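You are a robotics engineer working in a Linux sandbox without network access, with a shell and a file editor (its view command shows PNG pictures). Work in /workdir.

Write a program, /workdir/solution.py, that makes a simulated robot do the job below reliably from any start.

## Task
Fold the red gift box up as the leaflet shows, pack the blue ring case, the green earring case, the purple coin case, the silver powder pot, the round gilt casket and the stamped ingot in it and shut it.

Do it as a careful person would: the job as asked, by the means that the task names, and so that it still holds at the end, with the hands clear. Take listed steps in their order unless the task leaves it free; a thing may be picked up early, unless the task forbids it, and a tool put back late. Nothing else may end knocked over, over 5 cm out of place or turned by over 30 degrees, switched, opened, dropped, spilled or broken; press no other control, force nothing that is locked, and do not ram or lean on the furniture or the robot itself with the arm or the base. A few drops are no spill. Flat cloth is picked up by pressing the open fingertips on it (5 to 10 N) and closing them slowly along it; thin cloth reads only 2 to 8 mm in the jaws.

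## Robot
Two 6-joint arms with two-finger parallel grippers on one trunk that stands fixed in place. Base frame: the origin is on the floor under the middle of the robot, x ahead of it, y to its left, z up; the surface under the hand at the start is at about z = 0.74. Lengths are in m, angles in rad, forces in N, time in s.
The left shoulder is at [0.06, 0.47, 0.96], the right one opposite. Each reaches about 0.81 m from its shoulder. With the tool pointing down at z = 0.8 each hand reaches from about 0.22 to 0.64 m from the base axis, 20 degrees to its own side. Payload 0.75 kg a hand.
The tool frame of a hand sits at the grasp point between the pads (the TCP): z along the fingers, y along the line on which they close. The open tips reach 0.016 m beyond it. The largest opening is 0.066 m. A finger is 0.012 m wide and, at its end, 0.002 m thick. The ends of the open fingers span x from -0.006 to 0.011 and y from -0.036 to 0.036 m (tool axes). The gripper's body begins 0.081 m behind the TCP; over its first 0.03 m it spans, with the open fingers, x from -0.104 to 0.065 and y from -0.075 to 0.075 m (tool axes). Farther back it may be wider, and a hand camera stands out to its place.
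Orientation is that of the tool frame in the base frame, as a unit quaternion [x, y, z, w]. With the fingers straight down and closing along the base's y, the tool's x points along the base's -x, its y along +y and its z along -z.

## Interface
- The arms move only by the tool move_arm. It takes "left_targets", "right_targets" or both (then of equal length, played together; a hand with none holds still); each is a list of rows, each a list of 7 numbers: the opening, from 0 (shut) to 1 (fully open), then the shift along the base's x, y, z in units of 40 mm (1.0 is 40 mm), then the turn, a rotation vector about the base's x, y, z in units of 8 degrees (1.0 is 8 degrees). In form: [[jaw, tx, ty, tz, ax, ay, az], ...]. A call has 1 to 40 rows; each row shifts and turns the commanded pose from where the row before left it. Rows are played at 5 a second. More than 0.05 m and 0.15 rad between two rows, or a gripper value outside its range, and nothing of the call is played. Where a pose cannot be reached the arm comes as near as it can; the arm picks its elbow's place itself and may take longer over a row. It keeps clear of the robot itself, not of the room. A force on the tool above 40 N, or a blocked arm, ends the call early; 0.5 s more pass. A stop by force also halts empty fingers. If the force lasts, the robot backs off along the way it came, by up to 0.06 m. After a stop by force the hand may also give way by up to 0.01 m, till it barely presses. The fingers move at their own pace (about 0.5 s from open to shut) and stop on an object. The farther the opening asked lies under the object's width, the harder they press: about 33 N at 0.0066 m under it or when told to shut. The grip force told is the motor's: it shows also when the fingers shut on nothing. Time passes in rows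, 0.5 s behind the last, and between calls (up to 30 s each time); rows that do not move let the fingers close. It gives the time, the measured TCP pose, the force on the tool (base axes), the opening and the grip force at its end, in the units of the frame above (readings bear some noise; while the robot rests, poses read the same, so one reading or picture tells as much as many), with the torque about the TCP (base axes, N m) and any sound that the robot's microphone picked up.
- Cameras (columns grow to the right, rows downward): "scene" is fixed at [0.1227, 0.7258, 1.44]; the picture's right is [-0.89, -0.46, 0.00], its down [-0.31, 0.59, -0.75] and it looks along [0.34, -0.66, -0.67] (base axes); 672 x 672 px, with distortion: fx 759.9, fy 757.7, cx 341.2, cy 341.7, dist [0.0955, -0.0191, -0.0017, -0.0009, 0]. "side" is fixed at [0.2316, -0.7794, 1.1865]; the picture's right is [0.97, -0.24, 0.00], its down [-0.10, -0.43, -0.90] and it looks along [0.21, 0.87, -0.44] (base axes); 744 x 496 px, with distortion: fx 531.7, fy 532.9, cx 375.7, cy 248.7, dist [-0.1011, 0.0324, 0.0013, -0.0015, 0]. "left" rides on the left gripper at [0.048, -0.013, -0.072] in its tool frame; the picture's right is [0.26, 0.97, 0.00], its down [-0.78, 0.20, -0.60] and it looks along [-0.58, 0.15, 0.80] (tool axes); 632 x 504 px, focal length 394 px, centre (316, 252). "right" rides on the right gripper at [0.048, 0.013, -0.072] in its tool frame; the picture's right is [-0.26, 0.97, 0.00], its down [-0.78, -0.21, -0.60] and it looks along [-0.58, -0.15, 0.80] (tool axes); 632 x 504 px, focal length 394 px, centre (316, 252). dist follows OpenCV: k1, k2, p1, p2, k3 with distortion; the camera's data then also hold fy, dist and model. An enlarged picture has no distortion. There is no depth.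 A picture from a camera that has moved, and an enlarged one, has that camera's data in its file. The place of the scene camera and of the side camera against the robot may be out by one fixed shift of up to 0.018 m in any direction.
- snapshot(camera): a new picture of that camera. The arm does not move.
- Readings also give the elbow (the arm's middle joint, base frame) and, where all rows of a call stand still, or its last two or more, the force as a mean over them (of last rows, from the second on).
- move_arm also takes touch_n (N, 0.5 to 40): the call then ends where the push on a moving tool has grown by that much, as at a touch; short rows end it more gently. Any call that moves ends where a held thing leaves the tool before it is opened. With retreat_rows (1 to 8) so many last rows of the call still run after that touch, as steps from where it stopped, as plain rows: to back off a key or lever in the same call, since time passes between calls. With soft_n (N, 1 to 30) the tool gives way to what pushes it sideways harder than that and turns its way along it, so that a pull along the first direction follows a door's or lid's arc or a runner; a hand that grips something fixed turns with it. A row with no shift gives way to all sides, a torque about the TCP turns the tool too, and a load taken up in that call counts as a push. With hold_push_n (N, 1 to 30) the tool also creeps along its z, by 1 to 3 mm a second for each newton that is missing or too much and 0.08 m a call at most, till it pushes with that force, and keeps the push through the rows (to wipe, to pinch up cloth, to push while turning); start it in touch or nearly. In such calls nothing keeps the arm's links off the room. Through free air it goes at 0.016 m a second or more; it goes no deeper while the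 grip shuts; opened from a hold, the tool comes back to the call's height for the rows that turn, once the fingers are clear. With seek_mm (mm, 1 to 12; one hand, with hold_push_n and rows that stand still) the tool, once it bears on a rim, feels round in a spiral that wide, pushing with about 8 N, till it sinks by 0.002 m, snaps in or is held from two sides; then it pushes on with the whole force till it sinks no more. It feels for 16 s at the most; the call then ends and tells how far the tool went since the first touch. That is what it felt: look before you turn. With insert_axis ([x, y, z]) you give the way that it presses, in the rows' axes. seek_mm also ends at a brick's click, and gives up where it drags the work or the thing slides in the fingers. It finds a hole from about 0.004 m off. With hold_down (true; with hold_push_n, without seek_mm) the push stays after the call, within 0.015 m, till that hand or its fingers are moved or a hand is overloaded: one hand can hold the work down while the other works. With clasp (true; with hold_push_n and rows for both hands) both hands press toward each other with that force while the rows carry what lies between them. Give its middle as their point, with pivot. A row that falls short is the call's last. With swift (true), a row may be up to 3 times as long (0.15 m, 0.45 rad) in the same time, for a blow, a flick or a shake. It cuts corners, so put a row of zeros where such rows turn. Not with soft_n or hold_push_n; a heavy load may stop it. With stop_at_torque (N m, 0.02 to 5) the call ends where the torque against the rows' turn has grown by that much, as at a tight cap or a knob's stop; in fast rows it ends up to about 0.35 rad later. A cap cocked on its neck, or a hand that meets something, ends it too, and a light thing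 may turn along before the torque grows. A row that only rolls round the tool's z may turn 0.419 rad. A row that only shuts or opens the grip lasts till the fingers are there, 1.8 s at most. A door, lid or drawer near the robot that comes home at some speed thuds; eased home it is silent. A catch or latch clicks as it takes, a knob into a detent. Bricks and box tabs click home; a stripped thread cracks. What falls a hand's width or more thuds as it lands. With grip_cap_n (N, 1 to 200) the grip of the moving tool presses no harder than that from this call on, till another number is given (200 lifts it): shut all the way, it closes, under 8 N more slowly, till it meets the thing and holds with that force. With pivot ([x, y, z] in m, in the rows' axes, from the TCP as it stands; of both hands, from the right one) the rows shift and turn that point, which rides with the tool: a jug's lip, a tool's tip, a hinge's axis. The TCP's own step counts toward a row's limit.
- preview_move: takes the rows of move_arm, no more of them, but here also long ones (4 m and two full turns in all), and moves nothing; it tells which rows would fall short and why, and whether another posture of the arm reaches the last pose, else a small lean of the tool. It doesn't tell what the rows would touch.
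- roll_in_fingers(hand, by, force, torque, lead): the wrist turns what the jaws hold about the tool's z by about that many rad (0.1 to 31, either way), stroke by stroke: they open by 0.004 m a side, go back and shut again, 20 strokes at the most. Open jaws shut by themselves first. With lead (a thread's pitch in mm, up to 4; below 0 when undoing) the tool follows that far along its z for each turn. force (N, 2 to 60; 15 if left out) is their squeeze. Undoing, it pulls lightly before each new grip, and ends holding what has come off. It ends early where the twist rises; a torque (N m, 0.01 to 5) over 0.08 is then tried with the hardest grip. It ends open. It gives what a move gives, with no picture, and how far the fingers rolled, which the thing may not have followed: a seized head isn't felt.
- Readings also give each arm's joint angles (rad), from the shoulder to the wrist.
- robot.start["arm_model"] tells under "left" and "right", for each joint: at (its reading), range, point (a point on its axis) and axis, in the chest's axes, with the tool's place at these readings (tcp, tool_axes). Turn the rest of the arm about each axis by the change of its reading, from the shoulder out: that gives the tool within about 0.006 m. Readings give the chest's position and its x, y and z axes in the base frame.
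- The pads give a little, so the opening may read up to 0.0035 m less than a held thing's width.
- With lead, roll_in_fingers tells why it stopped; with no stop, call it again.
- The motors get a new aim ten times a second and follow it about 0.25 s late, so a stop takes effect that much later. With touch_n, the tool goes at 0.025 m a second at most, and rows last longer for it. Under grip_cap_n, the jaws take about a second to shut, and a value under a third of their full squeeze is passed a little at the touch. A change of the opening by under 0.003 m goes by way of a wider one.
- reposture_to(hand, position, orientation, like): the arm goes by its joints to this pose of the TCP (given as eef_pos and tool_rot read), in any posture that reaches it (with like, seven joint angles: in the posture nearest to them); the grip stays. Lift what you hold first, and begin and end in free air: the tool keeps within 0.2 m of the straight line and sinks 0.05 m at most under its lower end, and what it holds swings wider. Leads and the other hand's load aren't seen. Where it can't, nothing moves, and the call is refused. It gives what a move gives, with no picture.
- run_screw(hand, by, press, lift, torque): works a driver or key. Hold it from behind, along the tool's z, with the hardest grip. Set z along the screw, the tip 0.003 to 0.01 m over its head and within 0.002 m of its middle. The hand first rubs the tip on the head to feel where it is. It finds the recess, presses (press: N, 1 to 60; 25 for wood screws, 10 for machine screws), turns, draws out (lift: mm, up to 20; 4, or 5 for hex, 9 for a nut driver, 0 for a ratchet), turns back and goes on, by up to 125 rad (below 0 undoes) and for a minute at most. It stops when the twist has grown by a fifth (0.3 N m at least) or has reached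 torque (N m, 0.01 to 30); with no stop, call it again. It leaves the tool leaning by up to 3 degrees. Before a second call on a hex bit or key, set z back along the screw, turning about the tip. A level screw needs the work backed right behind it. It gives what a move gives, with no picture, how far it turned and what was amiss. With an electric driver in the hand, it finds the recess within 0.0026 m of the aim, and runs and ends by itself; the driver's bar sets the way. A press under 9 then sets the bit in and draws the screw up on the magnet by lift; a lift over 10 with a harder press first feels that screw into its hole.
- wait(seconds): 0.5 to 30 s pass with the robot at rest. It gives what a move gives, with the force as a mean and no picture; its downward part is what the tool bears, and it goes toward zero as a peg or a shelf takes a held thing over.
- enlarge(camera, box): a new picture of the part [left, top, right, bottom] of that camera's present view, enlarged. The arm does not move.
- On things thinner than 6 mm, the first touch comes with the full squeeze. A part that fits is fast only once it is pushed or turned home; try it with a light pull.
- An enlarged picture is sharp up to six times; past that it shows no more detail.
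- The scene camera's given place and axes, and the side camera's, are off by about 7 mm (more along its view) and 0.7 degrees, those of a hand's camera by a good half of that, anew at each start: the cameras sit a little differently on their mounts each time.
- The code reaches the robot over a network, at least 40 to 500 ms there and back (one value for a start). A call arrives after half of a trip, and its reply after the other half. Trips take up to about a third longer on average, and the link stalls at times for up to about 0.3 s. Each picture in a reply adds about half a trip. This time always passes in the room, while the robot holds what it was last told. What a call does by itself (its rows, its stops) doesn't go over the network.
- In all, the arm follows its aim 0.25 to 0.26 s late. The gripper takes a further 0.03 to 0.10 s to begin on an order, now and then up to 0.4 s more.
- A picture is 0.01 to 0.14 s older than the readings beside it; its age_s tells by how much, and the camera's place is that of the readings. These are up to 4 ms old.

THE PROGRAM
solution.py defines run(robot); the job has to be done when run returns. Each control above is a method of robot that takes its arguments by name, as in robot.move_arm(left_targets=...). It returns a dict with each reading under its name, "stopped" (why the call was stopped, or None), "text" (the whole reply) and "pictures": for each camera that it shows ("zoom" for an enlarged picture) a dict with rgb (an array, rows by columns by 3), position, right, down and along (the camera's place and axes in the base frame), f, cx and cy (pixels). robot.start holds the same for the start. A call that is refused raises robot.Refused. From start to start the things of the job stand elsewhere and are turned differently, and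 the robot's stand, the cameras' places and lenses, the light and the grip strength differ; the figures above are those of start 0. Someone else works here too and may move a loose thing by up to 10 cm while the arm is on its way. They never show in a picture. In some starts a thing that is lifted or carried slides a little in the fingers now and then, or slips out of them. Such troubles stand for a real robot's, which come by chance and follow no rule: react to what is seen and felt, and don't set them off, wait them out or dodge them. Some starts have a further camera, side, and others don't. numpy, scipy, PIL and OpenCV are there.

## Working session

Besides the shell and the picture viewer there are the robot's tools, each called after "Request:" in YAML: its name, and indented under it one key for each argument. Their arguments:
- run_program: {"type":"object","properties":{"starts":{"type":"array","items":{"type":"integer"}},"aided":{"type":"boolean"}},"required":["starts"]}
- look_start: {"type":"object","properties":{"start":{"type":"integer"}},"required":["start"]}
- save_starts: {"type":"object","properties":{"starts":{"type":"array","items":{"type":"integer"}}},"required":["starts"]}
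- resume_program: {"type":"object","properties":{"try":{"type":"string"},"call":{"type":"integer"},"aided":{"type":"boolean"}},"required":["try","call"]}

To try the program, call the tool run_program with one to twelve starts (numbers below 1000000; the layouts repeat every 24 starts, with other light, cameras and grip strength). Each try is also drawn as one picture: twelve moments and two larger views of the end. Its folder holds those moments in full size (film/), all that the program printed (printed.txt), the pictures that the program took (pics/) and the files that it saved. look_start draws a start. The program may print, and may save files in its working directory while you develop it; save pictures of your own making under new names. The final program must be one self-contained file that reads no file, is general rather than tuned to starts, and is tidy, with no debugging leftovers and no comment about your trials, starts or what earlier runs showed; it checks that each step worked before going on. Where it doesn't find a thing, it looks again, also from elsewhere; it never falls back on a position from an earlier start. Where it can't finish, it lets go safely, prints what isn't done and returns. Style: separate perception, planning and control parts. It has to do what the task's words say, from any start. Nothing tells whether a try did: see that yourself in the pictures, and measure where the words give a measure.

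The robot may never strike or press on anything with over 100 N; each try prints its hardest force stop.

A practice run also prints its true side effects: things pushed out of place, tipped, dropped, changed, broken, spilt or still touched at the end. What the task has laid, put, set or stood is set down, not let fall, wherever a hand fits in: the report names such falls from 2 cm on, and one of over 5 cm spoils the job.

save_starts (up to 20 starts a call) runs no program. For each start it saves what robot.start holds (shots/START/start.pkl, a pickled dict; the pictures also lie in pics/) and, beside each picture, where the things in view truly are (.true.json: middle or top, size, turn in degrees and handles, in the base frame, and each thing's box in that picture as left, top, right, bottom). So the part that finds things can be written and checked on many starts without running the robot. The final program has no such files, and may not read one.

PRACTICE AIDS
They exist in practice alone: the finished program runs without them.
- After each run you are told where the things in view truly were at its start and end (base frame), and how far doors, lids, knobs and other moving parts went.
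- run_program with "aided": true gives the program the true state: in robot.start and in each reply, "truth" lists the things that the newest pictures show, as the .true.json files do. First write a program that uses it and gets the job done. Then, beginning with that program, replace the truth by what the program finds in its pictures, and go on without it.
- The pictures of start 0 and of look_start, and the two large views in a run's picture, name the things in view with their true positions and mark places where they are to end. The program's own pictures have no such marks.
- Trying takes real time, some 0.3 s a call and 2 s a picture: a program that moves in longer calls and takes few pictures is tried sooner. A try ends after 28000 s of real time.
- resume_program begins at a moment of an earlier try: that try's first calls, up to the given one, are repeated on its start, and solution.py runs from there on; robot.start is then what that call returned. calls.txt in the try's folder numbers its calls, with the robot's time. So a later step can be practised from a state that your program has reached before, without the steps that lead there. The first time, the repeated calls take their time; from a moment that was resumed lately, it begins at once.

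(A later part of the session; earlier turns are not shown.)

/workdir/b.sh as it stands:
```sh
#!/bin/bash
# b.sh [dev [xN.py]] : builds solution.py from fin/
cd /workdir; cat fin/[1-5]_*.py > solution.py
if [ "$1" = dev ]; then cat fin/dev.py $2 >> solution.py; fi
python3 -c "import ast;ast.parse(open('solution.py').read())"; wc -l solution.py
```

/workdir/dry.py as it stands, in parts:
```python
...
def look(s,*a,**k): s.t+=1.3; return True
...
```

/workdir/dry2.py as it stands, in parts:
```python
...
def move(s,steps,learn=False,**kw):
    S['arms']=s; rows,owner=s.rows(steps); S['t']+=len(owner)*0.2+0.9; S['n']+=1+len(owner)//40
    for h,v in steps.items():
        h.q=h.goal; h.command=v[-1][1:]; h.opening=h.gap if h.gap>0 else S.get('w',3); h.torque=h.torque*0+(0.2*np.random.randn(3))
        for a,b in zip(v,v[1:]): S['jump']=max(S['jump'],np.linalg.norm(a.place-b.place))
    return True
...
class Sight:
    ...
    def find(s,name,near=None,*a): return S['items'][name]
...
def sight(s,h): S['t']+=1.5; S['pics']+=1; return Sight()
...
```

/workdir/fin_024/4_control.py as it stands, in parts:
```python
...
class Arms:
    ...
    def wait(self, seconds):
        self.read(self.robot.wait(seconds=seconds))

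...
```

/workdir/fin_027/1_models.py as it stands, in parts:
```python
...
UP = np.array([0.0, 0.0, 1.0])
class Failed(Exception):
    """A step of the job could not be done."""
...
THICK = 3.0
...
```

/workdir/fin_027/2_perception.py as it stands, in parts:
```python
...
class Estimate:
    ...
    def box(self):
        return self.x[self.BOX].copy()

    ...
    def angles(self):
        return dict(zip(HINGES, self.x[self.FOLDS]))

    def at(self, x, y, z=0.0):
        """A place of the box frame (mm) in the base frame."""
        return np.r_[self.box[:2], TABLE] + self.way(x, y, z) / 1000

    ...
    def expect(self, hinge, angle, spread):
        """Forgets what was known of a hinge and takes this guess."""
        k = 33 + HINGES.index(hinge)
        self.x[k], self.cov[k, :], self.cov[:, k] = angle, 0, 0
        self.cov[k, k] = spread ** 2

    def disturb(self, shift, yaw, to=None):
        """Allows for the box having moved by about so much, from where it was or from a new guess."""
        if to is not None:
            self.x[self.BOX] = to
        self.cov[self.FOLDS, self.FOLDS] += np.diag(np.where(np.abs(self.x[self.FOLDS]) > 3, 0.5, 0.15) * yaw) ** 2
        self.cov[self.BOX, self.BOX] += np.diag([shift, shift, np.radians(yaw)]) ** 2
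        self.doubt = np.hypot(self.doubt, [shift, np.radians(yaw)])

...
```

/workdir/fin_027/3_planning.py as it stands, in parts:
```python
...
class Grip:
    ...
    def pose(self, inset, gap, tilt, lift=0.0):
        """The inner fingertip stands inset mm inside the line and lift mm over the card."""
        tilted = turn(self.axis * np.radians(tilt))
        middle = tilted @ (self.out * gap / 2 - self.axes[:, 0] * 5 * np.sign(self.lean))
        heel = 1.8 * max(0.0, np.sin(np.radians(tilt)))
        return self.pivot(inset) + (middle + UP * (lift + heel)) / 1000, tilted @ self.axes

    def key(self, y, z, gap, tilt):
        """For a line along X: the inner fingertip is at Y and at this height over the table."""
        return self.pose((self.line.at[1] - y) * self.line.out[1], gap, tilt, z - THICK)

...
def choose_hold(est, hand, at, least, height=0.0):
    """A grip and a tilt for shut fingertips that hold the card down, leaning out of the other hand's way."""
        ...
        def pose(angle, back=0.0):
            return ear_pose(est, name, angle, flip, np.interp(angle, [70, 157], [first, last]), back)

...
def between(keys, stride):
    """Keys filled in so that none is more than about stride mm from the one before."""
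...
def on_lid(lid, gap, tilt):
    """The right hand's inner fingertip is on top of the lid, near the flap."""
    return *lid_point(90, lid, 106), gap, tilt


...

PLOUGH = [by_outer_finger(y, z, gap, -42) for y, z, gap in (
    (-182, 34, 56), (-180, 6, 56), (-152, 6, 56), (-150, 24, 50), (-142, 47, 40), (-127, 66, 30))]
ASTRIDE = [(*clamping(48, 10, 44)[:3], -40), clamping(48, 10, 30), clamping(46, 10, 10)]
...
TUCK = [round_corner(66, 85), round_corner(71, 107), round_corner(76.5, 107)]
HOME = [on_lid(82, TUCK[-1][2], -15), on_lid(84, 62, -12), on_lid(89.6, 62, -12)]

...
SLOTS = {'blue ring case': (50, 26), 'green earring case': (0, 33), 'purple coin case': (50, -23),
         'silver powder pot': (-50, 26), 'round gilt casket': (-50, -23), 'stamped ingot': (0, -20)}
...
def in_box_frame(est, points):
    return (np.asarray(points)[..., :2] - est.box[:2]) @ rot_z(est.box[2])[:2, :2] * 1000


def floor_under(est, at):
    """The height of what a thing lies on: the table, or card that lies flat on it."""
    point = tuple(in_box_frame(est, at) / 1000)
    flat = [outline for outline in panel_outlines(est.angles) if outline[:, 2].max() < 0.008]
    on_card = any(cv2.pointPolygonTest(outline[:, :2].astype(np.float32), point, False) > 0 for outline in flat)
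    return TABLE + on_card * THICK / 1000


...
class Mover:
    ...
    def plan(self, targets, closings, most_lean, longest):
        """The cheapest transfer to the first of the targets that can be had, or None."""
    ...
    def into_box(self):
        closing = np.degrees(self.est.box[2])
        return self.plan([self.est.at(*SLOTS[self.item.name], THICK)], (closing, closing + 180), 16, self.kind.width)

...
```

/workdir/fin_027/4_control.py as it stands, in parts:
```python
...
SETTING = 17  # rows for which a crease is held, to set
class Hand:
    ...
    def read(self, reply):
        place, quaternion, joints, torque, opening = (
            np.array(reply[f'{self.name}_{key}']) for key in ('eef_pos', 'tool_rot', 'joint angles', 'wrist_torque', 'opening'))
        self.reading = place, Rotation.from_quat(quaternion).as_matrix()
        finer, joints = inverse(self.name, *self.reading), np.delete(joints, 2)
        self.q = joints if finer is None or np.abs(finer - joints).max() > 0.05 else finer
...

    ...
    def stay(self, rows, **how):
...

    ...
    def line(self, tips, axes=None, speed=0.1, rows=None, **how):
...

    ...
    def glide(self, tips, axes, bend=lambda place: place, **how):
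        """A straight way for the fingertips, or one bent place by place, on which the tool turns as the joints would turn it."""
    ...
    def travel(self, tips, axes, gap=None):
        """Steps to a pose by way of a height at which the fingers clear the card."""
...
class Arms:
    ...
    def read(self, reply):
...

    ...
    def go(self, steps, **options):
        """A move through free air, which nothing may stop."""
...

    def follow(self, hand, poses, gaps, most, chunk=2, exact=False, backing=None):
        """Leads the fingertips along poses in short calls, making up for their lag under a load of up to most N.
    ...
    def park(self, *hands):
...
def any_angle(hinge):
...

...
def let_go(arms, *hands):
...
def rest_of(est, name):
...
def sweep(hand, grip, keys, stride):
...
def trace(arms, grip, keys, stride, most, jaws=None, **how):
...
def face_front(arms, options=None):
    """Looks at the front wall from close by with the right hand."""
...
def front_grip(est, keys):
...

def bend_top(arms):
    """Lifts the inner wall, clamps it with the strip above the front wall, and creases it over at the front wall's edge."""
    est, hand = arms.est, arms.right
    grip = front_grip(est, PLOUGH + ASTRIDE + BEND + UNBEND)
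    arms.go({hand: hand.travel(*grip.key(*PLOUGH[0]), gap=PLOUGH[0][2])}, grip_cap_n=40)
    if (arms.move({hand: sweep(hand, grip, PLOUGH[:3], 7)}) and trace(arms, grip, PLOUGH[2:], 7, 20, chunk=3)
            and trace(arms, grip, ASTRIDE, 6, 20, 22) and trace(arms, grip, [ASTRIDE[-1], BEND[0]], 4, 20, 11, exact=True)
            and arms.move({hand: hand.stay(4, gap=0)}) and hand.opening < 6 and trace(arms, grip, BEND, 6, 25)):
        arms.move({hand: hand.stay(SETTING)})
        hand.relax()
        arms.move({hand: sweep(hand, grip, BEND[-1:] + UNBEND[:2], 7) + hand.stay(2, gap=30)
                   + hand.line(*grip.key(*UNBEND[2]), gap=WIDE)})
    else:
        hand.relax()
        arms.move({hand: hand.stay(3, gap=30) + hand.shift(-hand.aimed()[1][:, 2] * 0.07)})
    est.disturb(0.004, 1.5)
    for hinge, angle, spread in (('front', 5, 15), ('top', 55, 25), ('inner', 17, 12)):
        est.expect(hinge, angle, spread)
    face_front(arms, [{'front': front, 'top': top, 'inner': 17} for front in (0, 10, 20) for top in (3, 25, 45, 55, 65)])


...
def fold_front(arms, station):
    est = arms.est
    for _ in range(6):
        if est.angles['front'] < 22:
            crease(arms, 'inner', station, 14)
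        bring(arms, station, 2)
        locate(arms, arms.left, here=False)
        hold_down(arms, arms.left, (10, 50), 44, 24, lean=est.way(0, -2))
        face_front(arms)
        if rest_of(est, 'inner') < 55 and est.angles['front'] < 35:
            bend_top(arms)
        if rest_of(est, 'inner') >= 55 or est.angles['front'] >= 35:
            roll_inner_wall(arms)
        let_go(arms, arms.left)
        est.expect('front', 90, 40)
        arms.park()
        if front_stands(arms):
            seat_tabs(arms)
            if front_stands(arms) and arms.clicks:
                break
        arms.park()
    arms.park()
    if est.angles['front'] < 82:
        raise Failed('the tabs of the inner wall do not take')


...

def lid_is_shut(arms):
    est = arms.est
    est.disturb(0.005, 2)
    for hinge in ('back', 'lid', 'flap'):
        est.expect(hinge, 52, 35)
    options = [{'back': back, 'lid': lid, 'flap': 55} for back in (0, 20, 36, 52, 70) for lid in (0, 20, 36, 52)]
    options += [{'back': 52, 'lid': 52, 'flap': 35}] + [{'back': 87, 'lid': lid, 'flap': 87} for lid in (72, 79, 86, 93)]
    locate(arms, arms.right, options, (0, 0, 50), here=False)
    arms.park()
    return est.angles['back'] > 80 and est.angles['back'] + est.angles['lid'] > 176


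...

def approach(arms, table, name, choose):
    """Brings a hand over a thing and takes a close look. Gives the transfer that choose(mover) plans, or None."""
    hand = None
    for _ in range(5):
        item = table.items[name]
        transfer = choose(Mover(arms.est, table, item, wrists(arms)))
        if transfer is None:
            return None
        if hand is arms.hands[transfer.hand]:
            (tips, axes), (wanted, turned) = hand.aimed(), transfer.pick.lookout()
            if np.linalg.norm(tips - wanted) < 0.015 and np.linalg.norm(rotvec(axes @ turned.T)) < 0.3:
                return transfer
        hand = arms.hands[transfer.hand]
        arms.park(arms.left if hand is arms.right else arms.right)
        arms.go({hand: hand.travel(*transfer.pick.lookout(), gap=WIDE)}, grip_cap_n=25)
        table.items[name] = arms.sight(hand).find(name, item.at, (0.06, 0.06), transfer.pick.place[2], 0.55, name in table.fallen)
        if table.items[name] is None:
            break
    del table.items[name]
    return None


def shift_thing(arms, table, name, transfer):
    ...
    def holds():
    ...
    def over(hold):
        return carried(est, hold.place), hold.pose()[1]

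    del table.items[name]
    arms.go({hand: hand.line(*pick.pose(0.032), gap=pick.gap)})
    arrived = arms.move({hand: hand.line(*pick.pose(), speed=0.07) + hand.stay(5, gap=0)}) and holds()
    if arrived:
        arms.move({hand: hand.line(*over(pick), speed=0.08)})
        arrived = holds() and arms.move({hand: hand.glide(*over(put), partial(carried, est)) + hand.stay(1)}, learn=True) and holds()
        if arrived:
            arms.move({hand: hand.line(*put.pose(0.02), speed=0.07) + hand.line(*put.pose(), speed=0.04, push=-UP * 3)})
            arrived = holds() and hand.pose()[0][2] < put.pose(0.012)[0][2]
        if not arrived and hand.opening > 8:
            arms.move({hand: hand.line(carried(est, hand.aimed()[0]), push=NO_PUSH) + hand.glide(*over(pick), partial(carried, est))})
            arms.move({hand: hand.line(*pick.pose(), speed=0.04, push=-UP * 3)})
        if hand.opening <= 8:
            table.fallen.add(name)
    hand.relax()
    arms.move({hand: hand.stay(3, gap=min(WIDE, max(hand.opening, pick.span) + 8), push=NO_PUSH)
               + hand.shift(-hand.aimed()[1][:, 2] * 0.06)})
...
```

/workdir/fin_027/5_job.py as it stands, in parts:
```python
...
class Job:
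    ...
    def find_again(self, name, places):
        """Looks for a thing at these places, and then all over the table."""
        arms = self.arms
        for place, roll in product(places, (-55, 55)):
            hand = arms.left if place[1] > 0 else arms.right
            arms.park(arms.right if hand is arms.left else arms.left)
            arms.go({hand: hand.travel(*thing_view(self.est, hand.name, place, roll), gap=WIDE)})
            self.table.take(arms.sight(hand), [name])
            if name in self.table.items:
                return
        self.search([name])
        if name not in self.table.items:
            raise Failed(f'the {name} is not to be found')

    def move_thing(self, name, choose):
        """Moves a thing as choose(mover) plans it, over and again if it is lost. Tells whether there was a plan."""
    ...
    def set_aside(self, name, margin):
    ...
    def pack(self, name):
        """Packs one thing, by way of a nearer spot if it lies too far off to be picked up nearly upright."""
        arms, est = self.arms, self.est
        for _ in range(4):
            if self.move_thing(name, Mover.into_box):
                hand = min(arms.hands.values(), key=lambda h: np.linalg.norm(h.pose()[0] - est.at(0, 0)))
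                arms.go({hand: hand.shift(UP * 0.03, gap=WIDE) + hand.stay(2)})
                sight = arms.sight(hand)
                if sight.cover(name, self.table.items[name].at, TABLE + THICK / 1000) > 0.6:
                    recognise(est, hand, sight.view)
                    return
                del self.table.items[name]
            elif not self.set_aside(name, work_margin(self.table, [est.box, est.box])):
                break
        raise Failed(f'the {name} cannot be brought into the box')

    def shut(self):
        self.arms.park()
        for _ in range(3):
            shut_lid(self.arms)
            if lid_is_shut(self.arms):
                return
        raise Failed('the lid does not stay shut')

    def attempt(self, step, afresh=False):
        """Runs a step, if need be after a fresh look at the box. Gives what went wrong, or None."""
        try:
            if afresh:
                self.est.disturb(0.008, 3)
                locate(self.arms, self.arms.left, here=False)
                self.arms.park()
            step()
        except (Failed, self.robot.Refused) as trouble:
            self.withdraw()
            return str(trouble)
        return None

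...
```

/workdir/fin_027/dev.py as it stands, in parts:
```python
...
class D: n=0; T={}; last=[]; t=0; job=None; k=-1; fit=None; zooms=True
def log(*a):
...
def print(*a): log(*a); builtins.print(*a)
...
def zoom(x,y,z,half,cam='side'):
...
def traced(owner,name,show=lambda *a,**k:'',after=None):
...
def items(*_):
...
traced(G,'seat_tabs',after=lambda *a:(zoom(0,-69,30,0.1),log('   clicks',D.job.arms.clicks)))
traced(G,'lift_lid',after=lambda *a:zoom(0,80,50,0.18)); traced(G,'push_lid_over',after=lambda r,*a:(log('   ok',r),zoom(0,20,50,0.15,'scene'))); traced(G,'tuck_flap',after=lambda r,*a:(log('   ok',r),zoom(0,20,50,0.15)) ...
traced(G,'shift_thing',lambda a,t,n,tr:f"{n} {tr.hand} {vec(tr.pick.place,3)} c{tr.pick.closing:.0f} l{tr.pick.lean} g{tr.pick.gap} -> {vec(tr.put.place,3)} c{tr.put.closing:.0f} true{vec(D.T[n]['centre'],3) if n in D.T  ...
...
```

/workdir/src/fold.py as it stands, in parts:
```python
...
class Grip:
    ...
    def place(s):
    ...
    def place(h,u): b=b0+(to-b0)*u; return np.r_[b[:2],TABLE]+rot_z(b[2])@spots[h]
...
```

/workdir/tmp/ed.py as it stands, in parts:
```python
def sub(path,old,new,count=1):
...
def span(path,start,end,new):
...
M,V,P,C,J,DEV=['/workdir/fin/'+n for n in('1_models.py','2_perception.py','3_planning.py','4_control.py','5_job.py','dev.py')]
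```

```bash
cd /workdir; cat tmp/ed.py; cat > tmp/e28.py <<'E'
exec(open('/workdir/tmp/ed.py').read())
# inner wall too steep
sub(C,'''def bend_top(arms):''','''def flatten_inner_wall(arms):
    """Presses the inner wall flat to take some of its bend out: the fingers would jam in sliding down a steep one."""
    est, hand = arms.est, arms.right
    grip = front_grip(est, FLATTEN)
    arms.go({hand: hand.travel(*grip.key(*FLATTEN[0]), gap=0)}, grip_cap_n=30)
    arms.move({hand: sweep(hand, grip, FLATTEN, 6) + hand.stay(2, push=-UP * 10) + hand.stay(SETTING)})
    let_go(arms, hand)
    est.disturb(0.002, 0.7)
    for hinge, angle, spread in (('front', 2, 5), ('top', 4, 2), ('inner', 17, 15)):
        est.expect(hinge, angle, spread)
    face_front(arms, any_angle('inner'))


def bend_top(arms):''')
sub(C,'''        face_front(arms)
        if rest_of(est, 'inner') < 55 and''','''        face_front(arms)
        for _ in range(3):
            if STEEP < rest_of(est, 'inner') < 55 and est.angles['front'] < 35:
                flatten_inner_wall(arms)
        if rest_of(est, 'inner') < 55 and''')
sub(C,"trace(arms, grip, ASTRIDE, 6, 20, 22)","trace(arms, grip, ASTRIDE, 6, 20, JAWS)")
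sub(P,"PLOUGH = [","STEEP, JAWS = 23, 22\nFLATTEN = [(-118, 60, 0, -15), (-122, 30, 0, -15), (-150, THICK, 0, -15)]\nPLOUGH = [")
sub(P,"on_lid(89.6, 62, -12)","on_lid(90.2, 62, -12)")
# lid nearly shut
sub(C,'''def lid_is_shut(arms):
    est = arms.est
''','''def press_lid(arms):
    """Presses a lid that is tucked in but stands proud down until it lies level."""
    hand = arms.right
    grip, tilt = choose_hold(arms.est, hand.name, (0, -37), 20, 47)
    arms.go({hand: hand.travel(*grip.pose(0, 0, tilt, 35), gap=0)}, grip_cap_n=30)
    if arms.follow(hand, [grip.pose(0, 0, tilt, lift) for lift in np.linspace(30, -0.5, 8)], 0, 12, exact=True):
        arms.move({hand: hand.stay(SETTING)})
    let_go(arms, hand)


def lid_gape(arms):
    """Looks by how many degrees the lid stands open."""
    est = arms.est
''')
sub(C,"    return est.angles['back'] > 80 and est.angles['back'] + est.angles['lid'] > 176","    return 180 - est.angles['back'] - est.angles['lid']")
span(J,"    def shut(self):","    def attempt(",'''    def shut(self):
        arms = self.arms
        arms.park()
        gape = 180 - self.est.angles['back'] - self.est.angles['lid']
        for _ in range(5):
            (press_lid if gape < 12 else shut_lid)(arms)
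            gape = lid_gape(arms)
            if gape < 2.5:
                return
        if gape > 5:
            raise Failed('the lid does not stay shut')

''')
# close look
sub(C,'''def approach(arms, table, name, choose):
    """Brings a hand over a thing and takes a close look. Gives the transfer that choose(mover) plans, or None."""''','''def approach(arms, table, name, choose, fresh):
    """Brings a hand over a thing and takes a close look. Gives the transfer that choose(mover) plans, or None.

    A fresh sighting is kept if the thing cannot be made out from the angle at which it is to be gripped.
    """''')
sub(C,'''        table.items[name] = arms.sight(hand).find(name, item.at, (0.06, 0.06), transfer.pick.place[2], 0.55, name in table.fallen)
        if table.items[name] is None:
            break
''','''        seen = arms.sight(hand).find(name, item.at, (0.06, 0.06), transfer.pick.place[2], 0.55, name in table.fallen)
        if seen is None and not fresh:
            break
        table.items[name] = seen or item
''')
sub(J,'''            if name not in self.table.items:
                self.find_again(name, places)
            places = [self.table.items[name].at]
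            transfer = approach(self.arms, self.table, name, choose)''','''            lost = name not in self.table.items
            if lost:
                self.find_again(name, places)
            places = [self.table.items[name].at]
            transfer = approach(self.arms, self.table, name, choose, lost)''')
sub(C,'''        arrived = holds() and arms.move({hand: hand.glide(*over(put), partial(carried, est)) + hand.stay(1)}, learn=True) and holds()
        if arrived:
            arms.move({hand: hand.line(*put.pose(0.02), speed=0.07) + hand.line(*put.pose(), speed=0.04, push=-UP * 3)})''','''        arrived = holds() and arms.move({hand: hand.glide(*over(put), partial(carried, est)) + hand.stay(1)
                                         + hand.line(*put.pose(0.03)) + hand.stay(1)}, learn=True) and holds()
        if arrived:
            arms.move({hand: hand.line(*put.pose(), speed=0.04, push=-UP * 3)})''')
sub(P,'''        closing = np.degrees(self.est.box[2])
        return self.plan([self.est.at(*SLOTS[self.item.name], THICK)], (closing, closing + 180), 16, self.kind.width)''','''        """To its own slot, or to another if a thing has come to lie there."""
        closing = np.degrees(self.est.box[2])
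        slots = [self.est.at(*slot, THICK) for slot in (SLOTS[self.item.name], *SLOTS.values())]
        free = [slot for slot in slots if all(np.linalg.norm(slot[:2] - other.at) > 0.036
                                              for other in self.table.items.values() if other is not self.item)]
        return self.plan(free[:1], (closing, closing + 180), 16, self.kind.width)''')
sub(P,'''def floor_under(''','''def lies_in_box(est, at):
    return np.all(np.abs(in_box_frame(est, at)) < [85, 50])


def floor_under(''')
sub(J,'''                del self.table.items[name]
            elif not self.set_aside(''','''                del self.table.items[name]
            elif lies_in_box(est, self.table.items[name].at):
                return
            elif not self.set_aside(''')
sub(DEV,"traced(G,'lid_is_shut',after=lambda r,*a:log('   shut',r))","traced(G,'lid_gape',after=lambda r,*a:log('   gape',r)); traced(G,'press_lid',after=lambda *a:zoom(0,20,50,0.15)); traced(G,'flatten_inner_wall')")
E
python3 tmp/e28.py
cat > x28.py <<'E'

_crease=crease
def variant(k):
    global STEEP,JAWS,crease
    if k in (24,26,29,32,35,38,39,7):
        def crease(arms,name,station,enough,goal=0):
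            if name=='inner' and not hasattr(D,'big'): D.big=1; enough=24
            return _crease(arms,name,station,enough,goal)
    if k in (35,38,39,7): STEEP=50; JAWS=np.interp(np.arange(len(between(ASTRIDE,6))),[1,3,4],[22,12,10])
    if k in (22,26): HOME[-1]=on_lid(86.5,62,-12)
def afterwards():
    D.job.robot.wait(seconds=20); zoom(0,20,50,0.15); zoom(0,20,50,0.15,'scene')
_bend=bend_top
def bend_top(arms):
    global STEEP,JAWS
    _bend(arms); STEEP,JAWS=23,22
E
./b.sh dev x28.py; cat dry2.py | head -60; python3 -c "
exec(open('tmp/nl.py').read()); print(len(between(ASTRIDE,6)), np.round(between(ASTRIDE,6),0)); print(on_lid(90.2,62,-12))"
```

```text
def sub(path,old,new,count=1):
    s=open(path).read(); assert s.count(old)>=1,(path,old[:60]); assert count!=1 or s.count(old)==1,('many',old[:60]); open(path,'w').write(s.replace(old,new))
def span(path,start,end,new):
    s=open(path).read(); a=s.index(start); b=s.index(end,a); open(path,'w').write(s[:a]+new+s[b:])
M,V,P,C,J,DEV=['/workdir/fin/'+n for n in('1_models.py','2_perception.py','3_planning.py','4_control.py','5_job.py','dev.py')]
2482 solution.py
# kinematic dry run of the final code: ideal robot, perception from truth
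import sys,glob,json,pickle,time,numpy as np
G={}
for f in sorted(glob.glob('fin/[1-5]_*.py')): exec(compile(open(f).read(),f,'exec'),G)
globals().update(G)
import util
out=[]; S={}
def move(s,steps,learn=False,**kw):
    S['arms']=s; rows,owner=s.rows(steps); S['t']+=len(owner)*0.2+0.9; S['n']+=1+len(owner)//40
    for h,v in steps.items():
        h.q=h.goal; h.command=v[-1][1:]; h.opening=h.gap if h.gap>0 else S.get('w',3); h.torque=h.torque*0+(0.2*np.random.randn(3))
        for a,b in zip(v,v[1:]): S['jump']=max(S['jump'],np.linalg.norm(a.place-b.place))
    return True
def repose(s,h,pose): h.q=h.goal=h.posture(*pose); h.command=forward(h.name,h.q)
class V: pass
def picture(s,h): S['t']+=1.5; S['pics']+=1; return V()
class Sight:
    view=None
    def find(s,name,near=None,*a): return S['items'][name]
    def cover(s,*a): return 1
def sight(s,h): S['t']+=1.5; S['pics']+=1; return Sight()
def see_box(s,h,q,v,options=None):
    s.box_seen[h]+=1
    if options and options[-1].get('front')==90:
        for n in('front','top','inner'): s.expect(n,90,1)
        S['arms'].clicks=1
    if options and 'lid' in options[0]:
        S['lids']+=1
        for n,v in zip(('back','lid'),[(32,16),(52,56),(90,90)][S['lids']-1]): s.expect(n,v,1)
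    if options and len(options[0])==1:
        n=list(options[0])[0]
        if s.angles[n]>80: s.expect(n,max(88,s.angles[n]),1)
    return True
def take(s,sight,names):
    for n in names: s.items[n]=S['items'][n]
Arms.move=move; Arms.repose=repose; Arms.picture=picture; Arms.sight=sight; Arms.wait=lambda s,t:S.update(t=S['t']+t); Estimate.see_box=see_box; Table.take=take; G['TableView']=lambda *a:None
Hand.feel=lambda *a:None; _att=Job.attempt; Job.attempt=lambda s,*a,**k:(lambda r:(out.append('TROUBLE '+r) if r else 0,r)[1])(_att(s,*a,**k)); Table.edge=property(lambda s:S['edge'])
def find_blank(s,views):
    s.est.x[Estimate.BOX]=S['box']; g=Table.GRID; s.table.votes=np.where((g[...,1]>-0.43)&(g[...,1]<0.55)&(g[...,0]<0.8)&~((g[...,0]>0.64)&(g[...,1]>-0.2)&(g[...,1]<0.3)),1.0,-1.0)
Job.find_blank=find_blank
def wrapf(name,show,before=None,after=None):
    f=G[name]
    def g(*a,**k):
        if before: before(*a)
        out.append(show(*a)); r=f(*a,**k)
        if after: after(*a)
        return r
    G[name]=g
wrapf('prise',lambda a,g,*_:f'p{g.hand[0]}{g.lean}',lambda *a:S.update(w=45),lambda *a:S.update(w=3)); wrapf('wrap',lambda a,g,*_:f'w{g.lean}'); wrapf('slide',lambda *a:'slide'); wrapf('carry',lambda *a:'carry')
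wrapf('shift_thing',lambda a,t,n,tr:f"{n.split()[-2][:4]}:{tr.hand[0]}{tr.pick.lean}{'' if tr.pick.gap==66 else 'n'}"+('' if abs(tr.put.place[1])<0.1 else f'>{tr.put.place[0]:.2f},{tr.put.place[1]:.2f}'),lambda a,t,n,tr,*_:S.update(w=tr.pick.span),lambda a,t,n,*_:(S.update(w=3),S['items'].update({n:t.items[n]})))
wrapf('roll_inner_wall',lambda a:'roll'); wrapf('bend_top',lambda a:'bend')
_fg=G['front_grip']
def fg(*a):
    g=_fg(*a); out.append(f'g{g.lean}'); return g
G['front_grip']=fg
G['print']=lambda *a:out.append(' '.join(a)[:90])
class Rb:
    class Refused(Exception): pass
for k in map(int,sys.argv[1:]) if len(sys.argv)>1 else range(24):
    r=Rb(); r.start=util.load(k); r.start['pictures']={}; r.start['text']=''; T=util.truth(k); out.clear(); t0=time.time()
7 [[-121.   70.    0.  -37.]
 [-119.   66.    0.  -35.]
 [-116.   62.    0.  -32.]
 [-114.   57.    0.  -32.]
 [-112.   53.    0.  -33.]
 [-110.   48.    0.  -34.]
 [-107.   44.    0.  -34.]]
(np.float64(-37.004590188848624), np.float64(49.62998181147301), 62, -12)
```

```bash
cd /workdir; export OMP_NUM_THREADS=1 OPENBLAS_NUM_THREADS=1; sed -i "s/\[(32,16),(52,56),(90,90)\]\[S\['lids'\]-1\]/[(32,16),(87,88),(90,90)][S['lids']-1]/" dry2.py; sed -i "s/^wrapf('roll_inner_wall'/G['STEEP']=5; wrapf('flatten_inner_wall',lambda a:'flat'); wrapf('press_lid',lambda a:'press'); wrapf('roll_inner_wall'/" dry2.py; timeout 500 python3 dry2.py 21 33 2 2>&1 | cut -c1-600
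```

```text
21 t1531 n618 p98 j43 16s earr:l0>0.41,0.45 powd:l0>0.34,0.49 slide pl4 pl4 pl4 pl4 w4 w4 pl10 pl10 pl10 pl10 w10 w10 carry pr4 flat g0 flat g0 flat g0 bend g0 roll g0 carry pl4 pl4 pl4 pl4 w4 carry pl4 pl4 pl4 w4 pl4 pl4 pl4 w4 ring:l-8 earr:l0 coin:r12 powd:l0 gilt:r0 stam:r-48>0.57,-0.27 stam:r0 g0 g0 press The box is folded, packed and shut.
Traceback (most recent call last):
  File "/workdir/dry2.py", line 62, in <module>
    D=eval(re.search(r'STARTS=(\{.*\})',open('dry.py').read()).group(1)); x,y,a=D[k]
                                                                                ~^^^
KeyError: 33
```

Request:
run_program:
  starts: [24,26,29,32,35,38,39,7,21,22,33,31]
  aided: true

```text
start 24: the program ran to its end; ended at 1479 s after 709 calls; force stops 1, the hardest at 43 N; side effects: none; picture: runs/028_start24/film.png
truly, at the start (base frame, m): red gift box middle [0.438, -0.005, 0.741], turned 19.0 degrees; blue ring case middle [0.552, 0.462, 0.75], turned 47.0 degrees; red gift box inside top [0.438, -0.003, 0.743], turned 19.0 degrees; green earring case middle [0.59, 0.241, 0.749], turned -49.0 degrees; purple coin case middle [0.336, -0.35, 0.748], turned 166.0 degrees; silver powder pot middle [0.438, 0.352, 0.75], turned -133.0 degrees; round gilt casket middle [0.393, -0.255, 0.75], turned -58.0 degrees; stamped ingot middle [0.494, -0.246, 0.748], turned -142.0 degrees; red gift box left front ear middle [0.356, -0.134, 0.741], turned to -0.0 degrees (shut 90.0, open 0.0); red gift box inner wall middle [0.486, -0.143, 0.741], turned to -0.0 degrees (shut 90.0, open 0.0); red gift box wall top middle [0.478, -0.118, 0.741], turned to -0.0 degrees (shut 90.0, open 0.0); red gift box front wall middle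 [0.469, -0.093, 0.741], turned to -0.0 degrees (shut 90.0, open 0.0); red gift box left side middle [0.325, -0.044, 0.741], turned to 0.0 degrees (shut 90.0, open 0.0); red gift box lid middle [0.38, 0.165, 0.741], turned to -0.0 degrees (shut 90.0, open 0.0); red gift box lid flap middle [0.352, 0.244, 0.741], turned to 0.0 degrees (shut 90.0, open 0.0); red gift box left lid wing middle [0.275, 0.132, 0.741], turned to 0.0 degrees (shut 90.0, open 0.0)
truly, at the end (base frame, m): red gift box middle [0.412, -0.016, 0.741], turned 1.0 degrees; blue ring case middle [0.461, 0.016, 0.753], turned 0.0 degrees; red gift box inside top [0.412, -0.014, 0.743], turned 1.0 degrees; green earring case middle [0.411, 0.018, 0.752], turned -89.0 degrees; purple coin case middle [0.462, -0.037, 0.751], turned -91.0 degrees; silver powder pot middle [0.361, 0.011, 0.753], turned 157.0 degrees; round gilt casket middle [0.362, -0.041, 0.753], turned 16.0 degrees; stamped ingot middle [0.411, -0.036, 0.751], turned -89.0 degrees; red gift box wall top middle [0.413, -0.082, 0.788], turned to 90.8 degrees (shut 90.0, open 0.0); red gift box left front ear middle [0.345, -0.082, 0.765], turned to 89.6 degrees (shut 90.0, open 0.0); red gift box front wall middle [0.413, -0.085, 0.765], turned to 89.4 degrees (shut 90.0, open 0.0); wooden cloth tray middle [0.455, -0.605, 0.75], turned 0.0 degrees; red gift box inner wall middle [0.413, -0.078, 0.765], turned to 88.4 degrees (shut 90.0, open 0.0); red gift box lid flap middle [0.413, -0.073, 0.769], turned to 86.7 degrees (shut 90.0, open 0.0); red gift box left back ear middle [0.341, 0.05, 0.765], turned to 89.4 degrees (shut 90.0, open 0.0); red gift box right front ear middle [0.48, -0.081, 0.765], turned to 89.6 degrees (shut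 90.0, open 0.0)
truly, parts that move: red gift box left front ear turns from 90 (shut) to 0 (open) degrees: -0 at the start, -29.6 to 156.7 on the way, 89.6 at the end; red gift box inner wall turns from 90 (shut) to 0 (open) degrees: -0 at the start, -0 to 109.5 on the way, 88.4 at the end; red gift box wall top turns from 90 (shut) to 0 (open) degrees: -0 at the start, -3.1 to 109.3 on the way, 90.8 at the end; red gift box front wall turns from 90 (shut) to 0 (open) degrees: -0 at the start, -2.5 to 90.7 on the way, 89.4 at the end; red gift box left side turns from 90 (shut) to 0 (open) degrees: 0 at the start, 0 to 149.1 on the way, 89.2 at the end; red gift box lid turns from 90 (shut) to 0 (open) degrees: -0 at the start, -0.3 to 92.8 on the way, 92.8 at the end; red gift box lid flap turns from 90 (shut) to 0 (open) degrees: 0 at the start, 0 to 112.6 on the way, 86.7 at the end; red gift box left lid wing turns from 90 (shut) to 0 (open) degrees: 0 at the start, 0 to 160.3 on the way, 91.3 at the end
The box is folded, packed and shut.

start 26: the program ran to its end; ended at 1722 s after 841 calls; force stops 1, the hardest at 40 N; side effects: none; picture: runs/028_start26/film.png
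truly, at the start (base frame, m): red gift box middle [0.425, 0.047, 0.741], turned -25.0 degrees; blue ring case middle [0.468, 0.39, 0.75], turned -166.0 degrees; red gift box inside top [0.426, 0.048, 0.743], turned -25.0 degrees; green earring case middle [0.372, 0.373, 0.749], turned 4.0 degrees; purple coin case middle [0.479, -0.194, 0.748], turned -29.0 degrees; silver powder pot middle [0.451, 0.467, 0.75], turned -173.0 degrees; round gilt casket middle [0.547, -0.199, 0.75], turned -59.0 degrees; stamped ingot middle [0.36, -0.398, 0.748], turned -117.0 degrees; blue work t-shirt middle [0.399, -0.759, 0.79]; washing basket middle [0.485, -0.756, 0.77], turned -90.0 degrees; pink polishing cloth middle [0.633, -0.703, 0.761]; wooden cloth tray middle [0.455, -0.555, 0.75], turned 0.0 degrees; red gift box left back ear middle [0.354, 0.181, 0.741], turned to 0.0 degrees (shut 90.0, open 0.0); red gift box left lid wing middle [0.401, 0.259, 0.741], turned to 0.0 degrees (shut 90.0, open 0.0); red gift box left side middle [0.316, 0.097, 0.741], turned to 0.0 degrees (shut 90.0, open 0.0); red gift box back wall middle [0.464, 0.131, 0.741], turned to -0.0 degrees (shut 90.0, open 0.0)
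truly, at the end (base frame, m): red gift box middle [0.416, -0.013, 0.741], turned 0.0 degrees; blue ring case middle [0.466, 0.015, 0.753], turned 90.0 degrees; red gift box inside top [0.416, -0.012, 0.743], turned 0.0 degrees; green earring case middle [0.417, 0.02, 0.752], turned -90.0 degrees; purple coin case middle [0.465, -0.038, 0.751], turned 0.0 degrees; silver powder pot middle [0.366, 0.013, 0.753], turned 96.0 degrees; round gilt casket middle [0.366, -0.04, 0.753], turned 16.0 degrees; stamped ingot middle [0.413, -0.034, 0.751], turned -90.0 degrees; wooden cloth tray middle [0.455, -0.555, 0.75], turned 0.0 degrees; red gift box wall top middle [0.416, -0.079, 0.789], turned to 80.3 degrees (shut 90.0, open 0.0); red gift box left front ear middle [0.348, -0.079, 0.766], turned to 89.6 degrees (shut 90.0, open 0.0); red gift box front wall middle [0.416, -0.083, 0.765], turned to 89.5 degrees (shut 90.0, open 0.0); red gift box lid flap middle [0.416, -0.071, 0.776], turned to 89.4 degrees (shut 90.0, open 0.0); red gift box inner wall middle [0.416, -0.075, 0.767], turned to 98.7 degrees (shut 90.0, open 0.0); red gift box left back ear middle [0.346, 0.053, 0.765], turned to 89.3 degrees (shut 90.0, open 0.0); red gift box back wall middle [0.417, 0.057, 0.765], turned to 87.2 degrees (shut 90.0, open 0.0)
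truly, parts that move: red gift box left back ear turns from 90 (shut) to 0 (open) degrees: 0 at the start, -27.9 to 156.4 on the way, 89.3 at the end; red gift box left lid wing turns from 90 (shut) to 0 (open) degrees: 0 at the start, 0 to 156.6 on the way, 89.8 at the end; red gift box left side turns from 90 (shut) to 0 (open) degrees: 0 at the start, 0 to 146.8 on the way, 88.8 at the end; red gift box back wall turns from 90 (shut) to 0 (open) degrees: -0 at the start, -1.2 to 90.5 on the way, 87.2 at the end; red gift box lid flap turns from 90 (shut) to 0 (open) degrees: 0 at the start, 0 to 113.7 on the way, 89.4 at the end; red gift box lid turns from 90 (shut) to 0 (open) degrees: -0 at the start, -0.5 to 89.6 on the way, 89.6 at the end; red gift box inner wall turns from 90 (shut) to 0 (open) degrees: 0 at the start, -0.1 to 108.6 on the way, 98.7 at the end; red gift box left front ear turns from 90 (shut) to 0 (open) degrees: -0 at the start, -27.9 to 156.8 on the way, 89.6 at the end
The box is folded, packed and shut.

start 29: the program ran to its end; ended at 1662 s after 916 calls; force stops 0; side effects: none; picture: runs/028_start29/film.png
truly, at the start (base frame, m): red gift box middle [0.456, -0.042, 0.741], turned 3.0 degrees; blue ring case middle [0.622, 0.405, 0.75], turned 167.0 degrees; red gift box inside top [0.456, -0.041, 0.743], turned 3.0 degrees; green earring case middle [0.334, 0.342, 0.749], turned 64.0 degrees; purple coin case middle [0.418, -0.273, 0.748], turned 38.0 degrees; silver powder pot middle [0.409, 0.334, 0.75], turned -176.0 degrees; round gilt casket middle [0.585, -0.263, 0.75], turned -178.0 degrees; stamped ingot middle [0.425, -0.357, 0.748], turned -3.0 degrees; red gift box left lid wing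 middle [0.337, 0.135, 0.741], turned to 0.0 degrees (shut 90.0, open 0.0); red gift box lid middle [0.446, 0.138, 0.741], turned to -0.0 degrees (shut 90.0, open 0.0); red gift box lid flap middle [0.442, 0.221, 0.741], turned to 0.0 degrees (shut 90.0, open 0.0); red gift box left back ear middle [0.331, 0.043, 0.741], turned to 0.0 degrees (shut 90.0, open 0.0); red gift box back wall middle [0.451, 0.05, 0.741], turned to -0.0 degrees (shut 90.0, open 0.0); red gift box right lid wing middle [0.556, 0.146, 0.741], turned to 0.0 degrees (shut 90.0, open 0.0); red gift box left front ear middle [0.341, -0.143, 0.741], turned to -0.0 degrees (shut 90.0, open 0.0); red gift box left side middle [0.336, -0.049, 0.741], turned to 0.0 degrees (shut 90.0, open 0.0)
truly, at the end (base frame, m): red gift box middle [0.42, -0.045, 0.741], turned 4.0 degrees; blue ring case middle [0.622, 0.405, 0.75], turned 167.0 degrees; red gift box inside top [0.42, -0.043, 0.743], turned 4.0 degrees; green earring case middle [0.366, 0.417, 0.749], turned -2.0 degrees; purple coin case middle [0.497, -0.294, 0.748], turned 29.0 degrees; silver powder pot middle [0.446, 0.408, 0.75], turned -161.0 degrees; round gilt casket middle [0.585, -0.263, 0.75], turned -178.0 degrees; stamped ingot middle [0.425, -0.357, 0.748], turned -3.0 degrees; red gift box lid flap middle [0.401, 0.218, 0.742], turned to 0.0 degrees (shut 90.0, open 0.0); red gift box wall top middle [0.427, -0.143, 0.782], turned to 32.3 degrees (shut 90.0, open 0.0); red gift box inner wall middle [0.425, -0.121, 0.791], turned to 81.9 degrees (shut 90.0, open 0.0); red gift box left front ear middle [0.356, -0.116, 0.767], turned to 88.0 degrees (shut 90.0, open 0.0); red gift box left lid wing middle [0.297, 0.13, 0.742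], turned to 0.1 degrees (shut 90.0, open 0.0); red gift box lid middle [0.407, 0.135, 0.742], turned to -0.1 degrees (shut 90.0, open 0.0); red gift box front wall middle [0.426, -0.128, 0.76], turned to 52.3 degrees (shut 90.0, open 0.0); wooden cloth tray middle [0.455, -0.605, 0.75], turned 0.0 degrees
truly, parts that move: red gift box left lid wing turns from 90 (shut) to 0 (open) degrees: 0 at the start, 0 to 0.3 on the way, 0.1 at the end; red gift box lid turns from 90 (shut) to 0 (open) degrees: -0 at the start, -0.7 to 1.1 on the way, -0.1 at the end; red gift box lid flap turns from 90 (shut) to 0 (open) degrees: 0 at the start, 0 to 0.2 on the way, 0 at the end; red gift box left back ear turns from 90 (shut) to 0 (open) degrees: 0 at the start, -28.6 to 156.4 on the way, 87 at the end; red gift box back wall turns from 90 (shut) to 0 (open) degrees: -0 at the start, -0.8 to 7.7 on the way, 0.1 at the end; red gift box right lid wing turns from 90 (shut) to 0 (open) degrees: 0 at the start, 0 to 0.3 on the way, 0.1 at the end; red gift box left front ear turns from 90 (shut) to 0 (open) degrees: -0 at the start, -28.7 to 157 on the way, 88 at the end; red gift box left side turns from 90 (shut) to 0 (open) degrees: 0 at the start, 0 to 147.1 on the way, 85.6 at the end
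TROUBLE the tabs of the inner wall do not take
TROUBLE the tabs of the inner wall do not take
Stopped: the tabs of the inner wall do not take. Not done: fold the front wall and lock its tabs; fold the lid's wings and flap; pack the blue ring case; pack the green earring case; pack the purple coin case; pack the silver powder pot; pack the round gilt casket; pack the stamped ingot; shut the lid

start 32: the program ran to its end; ended at 1867 s after 870 calls; force stops 0; side effects: none; picture: runs/028_start32/film.png
truly, at the start (base frame, m): red gift box middle [0.455, 0.085, 0.741], turned 25.0 degrees; blue ring case middle [0.509, 0.388, 0.75], turned 87.0 degrees; red gift box inside top [0.455, 0.086, 0.743], turned 25.0 degrees; green earring case middle [0.402, 0.513, 0.749], turned 126.0 degrees; purple coin case middle [0.525, -0.331, 0.748], turned 17.0 degrees; silver powder pot middle [0.634, 0.44, 0.75], turned -158.0 degrees; round gilt casket middle [0.432, -0.143, 0.75], turned -45.0 degrees; stamped ingot middle [0.528, -0.183, 0.748], turned -16.0 degrees; red gift box left front ear middle [0.387, -0.052, 0.741], turned to -0.0 degrees (shut 90.0, open 0.0); red gift box left side middle [0.346, 0.034, 0.741], turned to 0.0 degrees (shut 90.0, open 0.0); red gift box lid flap middle [0.344, 0.324, 0.741], turned to 0.0 degrees (shut 90.0, open 0.0); red gift box front wall middle [0.495, 0.001, 0.741], turned to -0.0 degrees (shut 90.0, open 0.0); red gift box wall top middle [0.506, -0.024, 0.741], turned to -0.0 degrees (shut 90.0, open 0.0); red gift box right lid wing middle [0.477, 0.297, 0.741], turned to 0.0 degrees (shut 90.0, open 0.0); red gift box lid middle [0.379, 0.248, 0.741], turned to -0.0 degrees (shut 90.0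, open 0.0); red gift box inner wall middle [0.517, -0.048, 0.741], turned to -0.0 degrees (shut 90.0, open 0.0)
truly, at the end (base frame, m): red gift box middle [0.408, -0.023, 0.741], turned -1.0 degrees; blue ring case middle [0.457, 0.002, 0.753], turned -1.0 degrees; red gift box inside top [0.408, -0.021, 0.743], turned -1.0 degrees; green earring case middle [0.408, 0.008, 0.752], turned 89.0 degrees; purple coin case middle [0.458, -0.048, 0.751], turned 89.0 degrees; silver powder pot middle [0.356, 0.002, 0.753], turned 78.0 degrees; round gilt casket middle [0.358, -0.046, 0.753], turned 14.0 degrees; stamped ingot middle [0.405, -0.044, 0.751], turned 89.0 degrees; wooden cloth tray middle [0.455, -0.505, 0.75], turned 0.0 degrees; red gift box wall top middle [0.406, -0.089, 0.789], turned to 80.3 degrees (shut 90.0, open 0.0); red gift box left front ear middle [0.339, -0.088, 0.765], turned to 89.6 degrees (shut 90.0, open 0.0); red gift box front wall middle [0.406, -0.092, 0.765], turned to 89.5 degrees (shut 90.0, open 0.0); red gift box inner wall middle [0.407, -0.085, 0.767], turned to 98.7 degrees (shut 90.0, open 0.0); red gift box lid flap middle [0.407, -0.081, 0.768], turned to 86.6 degrees (shut 90.0, open 0.0); red gift box right front ear middle [0.474, -0.09, 0.765], turned to 89.6 degrees (shut 90.0, open 0.0); red gift box left back ear middle [0.338, 0.044, 0.765], turned to 89.6 degrees (shut 90.0, open 0.0)
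truly, parts that move: red gift box left front ear turns from 90 (shut) to 0 (open) degrees: -0 at the start, -28.9 to 157.2 on the way, 89.6 at the end; red gift box left side turns from 90 (shut) to 0 (open) degrees: 0 at the start, 0 to 147.1 on the way, 89.2 at the end; red gift box lid flap turns from 90 (shut) to 0 (open) degrees: 0 at the start, 0 to 112.8 on the way, 86.6 at the end; red gift box front wall turns from 90 (shut) to 0 (open) degrees: -0 at the start, -1.3 to 90.7 on the way, 89.5 at the end; red gift box wall top turns from 90 (shut) to 0 (open) degrees: -0 at the start, -1.5 to 95.1 on the way, 80.3 at the end; red gift box right lid wing turns from 90 (shut) to 0 (open) degrees: 0 at the start, 0 to 168.7 on the way, 96.3 at the end; red gift box lid turns from 90 (shut) to 0 (open) degrees: -0 at the start, -0.3 to 93 on the way, 93 at the end; red gift box inner wall turns from 90 (shut) to 0 (open) degrees: -0 at the start, -0 to 109.5 on the way, 98.7 at the end
The box is folded, packed and shut.

start 35: the program ran to its end; ended at 1807 s after 953 calls; force stops 0; side effects: none; picture: runs/028_start35/film.png
truly, at the start (base frame, m): red gift box middle [0.479, 0.035, 0.741], turned 2.0 degrees; blue ring case middle [0.543, 0.421, 0.75], turned 42.0 degrees; red gift box inside top [0.478, 0.037, 0.743], turned 2.0 degrees; green earring case middle [0.443, 0.375, 0.749], turned 57.0 degrees; purple coin case middle [0.382, -0.201, 0.748], turned -13.0 degrees; silver powder pot middle [0.368, 0.362, 0.75], turned 140.0 degrees; round gilt casket middle [0.684, -0.359, 0.75], turned 21.0 degrees; stamped ingot middle [0.461, -0.312, 0.748], turned 165.0 degrees; red gift box left lid wing middle [0.364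, 0.215, 0.741], turned to 0.0 degrees (shut 90.0, open 0.0); red gift box left back ear middle [0.356, 0.124, 0.741], turned to 0.0 degrees (shut 90.0, open 0.0); red gift box left front ear middle [0.361, -0.063, 0.741], turned to -0.0 degrees (shut 90.0, open 0.0); red gift box lid middle [0.474, 0.215, 0.741], turned to -0.0 degrees (shut 90.0, open 0.0); red gift box lid flap middle [0.471, 0.298, 0.741], turned to 0.0 degrees (shut 90.0, open 0.0); red gift box back wall middle [0.476, 0.128, 0.741], turned to -0.0 degrees (shut 90.0, open 0.0); red gift box left side middle [0.358, 0.032, 0.741], turned to 0.0 degrees (shut 90.0, open 0.0); red gift box inner wall middle [0.483, -0.111, 0.741], turned to -0.0 degrees (shut 90.0, open 0.0)
truly, at the end (base frame, m): red gift box middle [0.391, -0.047, 0.741], turned 1.0 degrees; blue ring case middle [0.543, 0.421, 0.75], turned 42.0 degrees; red gift box inside top [0.391, -0.045, 0.743], turned 1.0 degrees; green earring case middle [0.447, 0.466, 0.749], turned 58.0 degrees; purple coin case middle [0.34, -0.341, 0.748], turned -60.0 degrees; silver powder pot middle [0.34, 0.442, 0.75], turned 155.0 degrees; round gilt casket middle [0.684, -0.359, 0.75], turned 21.0 degrees; stamped ingot middle [0.539, -0.311, 0.748], turned -150.0 degrees; red gift box lid flap middle [0.386, 0.216, 0.742], turned to 0.1 degrees (shut 90.0, open 0.0); red gift box wall top middle [0.393, -0.145, 0.782], turned to 33.5 degrees (shut 90.0, open 0.0); red gift box inner wall middle [0.393, -0.123, 0.791], turned to 80.1 degrees (shut 90.0, open 0.0); red gift box front wall middle [0.393, -0.13, 0.76], turned to 52.3 degrees (shut 90.0, open 0.0); red gift box left front ear middle [0.326, -0.114, 0.765], turned to 89.3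 degrees (shut 90.0, open 0.0); red gift box left lid wing middle [0.278, 0.134, 0.742], turned to 0.1 degrees (shut 90.0, open 0.0); red gift box lid middle [0.388, 0.133, 0.742], turned to -0.1 degrees (shut 90.0, open 0.0); red gift box right front ear middle [0.46, -0.112, 0.765], turned to 87.5 degrees (shut 90.0, open 0.0)
truly, parts that move: red gift box left lid wing turns from 90 (shut) to 0 (open) degrees: 0 at the start, 0 to 0.3 on the way, 0.1 at the end; red gift box left back ear turns from 90 (shut) to 0 (open) degrees: 0 at the start, -60.9 to 156.5 on the way, 86.7 at the end; red gift box left front ear turns from 90 (shut) to 0 (open) degrees: -0 at the start, -61 to 156.7 on the way, 89.3 at the end; red gift box lid turns from 90 (shut) to 0 (open) degrees: -0 at the start, -0.4 to 3.3 on the way, -0.1 at the end; red gift box lid flap turns from 90 (shut) to 0 (open) degrees: 0 at the start, 0 to 0.2 on the way, 0.1 at the end; red gift box back wall turns from 90 (shut) to 0 (open) degrees: -0 at the start, -3.1 to 6.7 on the way, 0.1 at the end; red gift box left side turns from 90 (shut) to 0 (open) degrees: 0 at the start, 0 to 155.8 on the way, 90.7 at the end; red gift box inner wall turns from 90 (shut) to 0 (open) degrees: -0 at the start, -0.1 to 135 on the way, 80.1 at the end
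TROUBLE the tabs of the inner wall do not take
TROUBLE the tabs of the inner wall do not take
Stopped: the tabs of the inner wall do not take. Not done: fold the front wall and lock its tabs; fold the lid's wings and flap; pack the blue ring case; pack the green earring case; pack the purple coin case; pack the silver powder pot; pack the round gilt casket; pack the stamped ingot; shut the lid

start 38: the program ran to its end; ended at 1644 s after 774 calls; force stops 0; side effects: none; picture: runs/028_start38/film.png
truly, at the start (base frame, m): red gift box middle [0.454, -0.03, 0.741], turned -10.0 degrees; blue ring case middle [0.497, 0.305, 0.75], turned 22.0 degrees; red gift box inside top [0.454, -0.028, 0.743], turned -10.0 degrees; green earring case middle [0.351, 0.311, 0.749], turned 17.0 degrees; purple coin case middle [0.348, -0.317, 0.748], turned 33.0 degrees; silver powder pot middle [0.465, 0.44, 0.75], turned -9.0 degrees; round gilt casket middle [0.504, -0.466, 0.75], turned 118.0 degrees; stamped ingot middle [0.451, -0.264, 0.748], turned -18.0 degrees; red gift box inner wall middle [0.428, -0.174, 0.741], turned to -0.0 degrees (shut 90.0, open 0.0); red gift box wall top middle [0.433, -0.148, 0.741], turned to -0.0 degrees (shut 90.0, open 0.0); red gift box left front ear middle [0.319, -0.102, 0.741], turned to -0.0 degrees (shut 90.0, open 0.0); red gift box front wall middle [0.438, -0.121, 0.741], turned to -0.0 degrees (shut 90.0, open 0.0); red gift box left back ear middle [0.352, 0.082, 0.741], turned to 0.0 degrees (shut 90.0, open 0.0); red gift box left lid wing middle [0.379, 0.17, 0.741], turned to 0.0 degrees (shut 90.0, open 0.0); red gift box left side middle [0.336, -0.008, 0.741], turned to 0.0 degrees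 (shut 90.0, open 0.0); red gift box back wall middle [0.471, 0.062, 0.741], turned to -0.0 degrees (shut 90.0, open 0.0)
truly, at the end (base frame, m): red gift box middle [0.423, -0.066, 0.741], turned 1.0 degrees; blue ring case middle [0.572, 0.337, 0.75], turned 0.0 degrees; red gift box inside top [0.423, -0.064, 0.743], turned 1.0 degrees; green earring case middle [0.351, 0.409, 0.749], turned 0.0 degrees; purple coin case middle [0.38, -0.392, 0.748], turned -1.0 degrees; silver powder pot middle [0.465, 0.44, 0.75], turned -9.0 degrees; round gilt casket middle [0.504, -0.466, 0.75], turned 118.0 degrees; stamped ingot middle [0.469, -0.344, 0.748], turned 30.0 degrees; red gift box inner wall middle [0.427, -0.21, 0.756], turned to 18.9 degrees (shut 90.0, open 0.0); red gift box lid flap middle [0.416, 0.198, 0.742], turned to 0.0 degrees (shut 90.0, open 0.0); red gift box wall top middle [0.426, -0.185, 0.746], turned to -0.3 degrees (shut 90.0, open 0.0); red gift box left front ear middle [0.355, -0.135, 0.767], turned to 86.6 degrees (shut 90.0, open 0.0); red gift box front wall middle [0.425, -0.158, 0.744], turned to 5.1 degrees (shut 90.0, open 0.0); red gift box left lid wing middle [0.309, 0.115, 0.742], turned to 0.1 degrees (shut 90.0, open 0.0); red gift box lid middle [0.418, 0.115, 0.742], turned to -0.1 degrees (shut 90.0, open 0.0); red gift box right front ear middle [0.494, -0.131, 0.767], turned to 86.8 degrees (shut 90.0, open 0.0)
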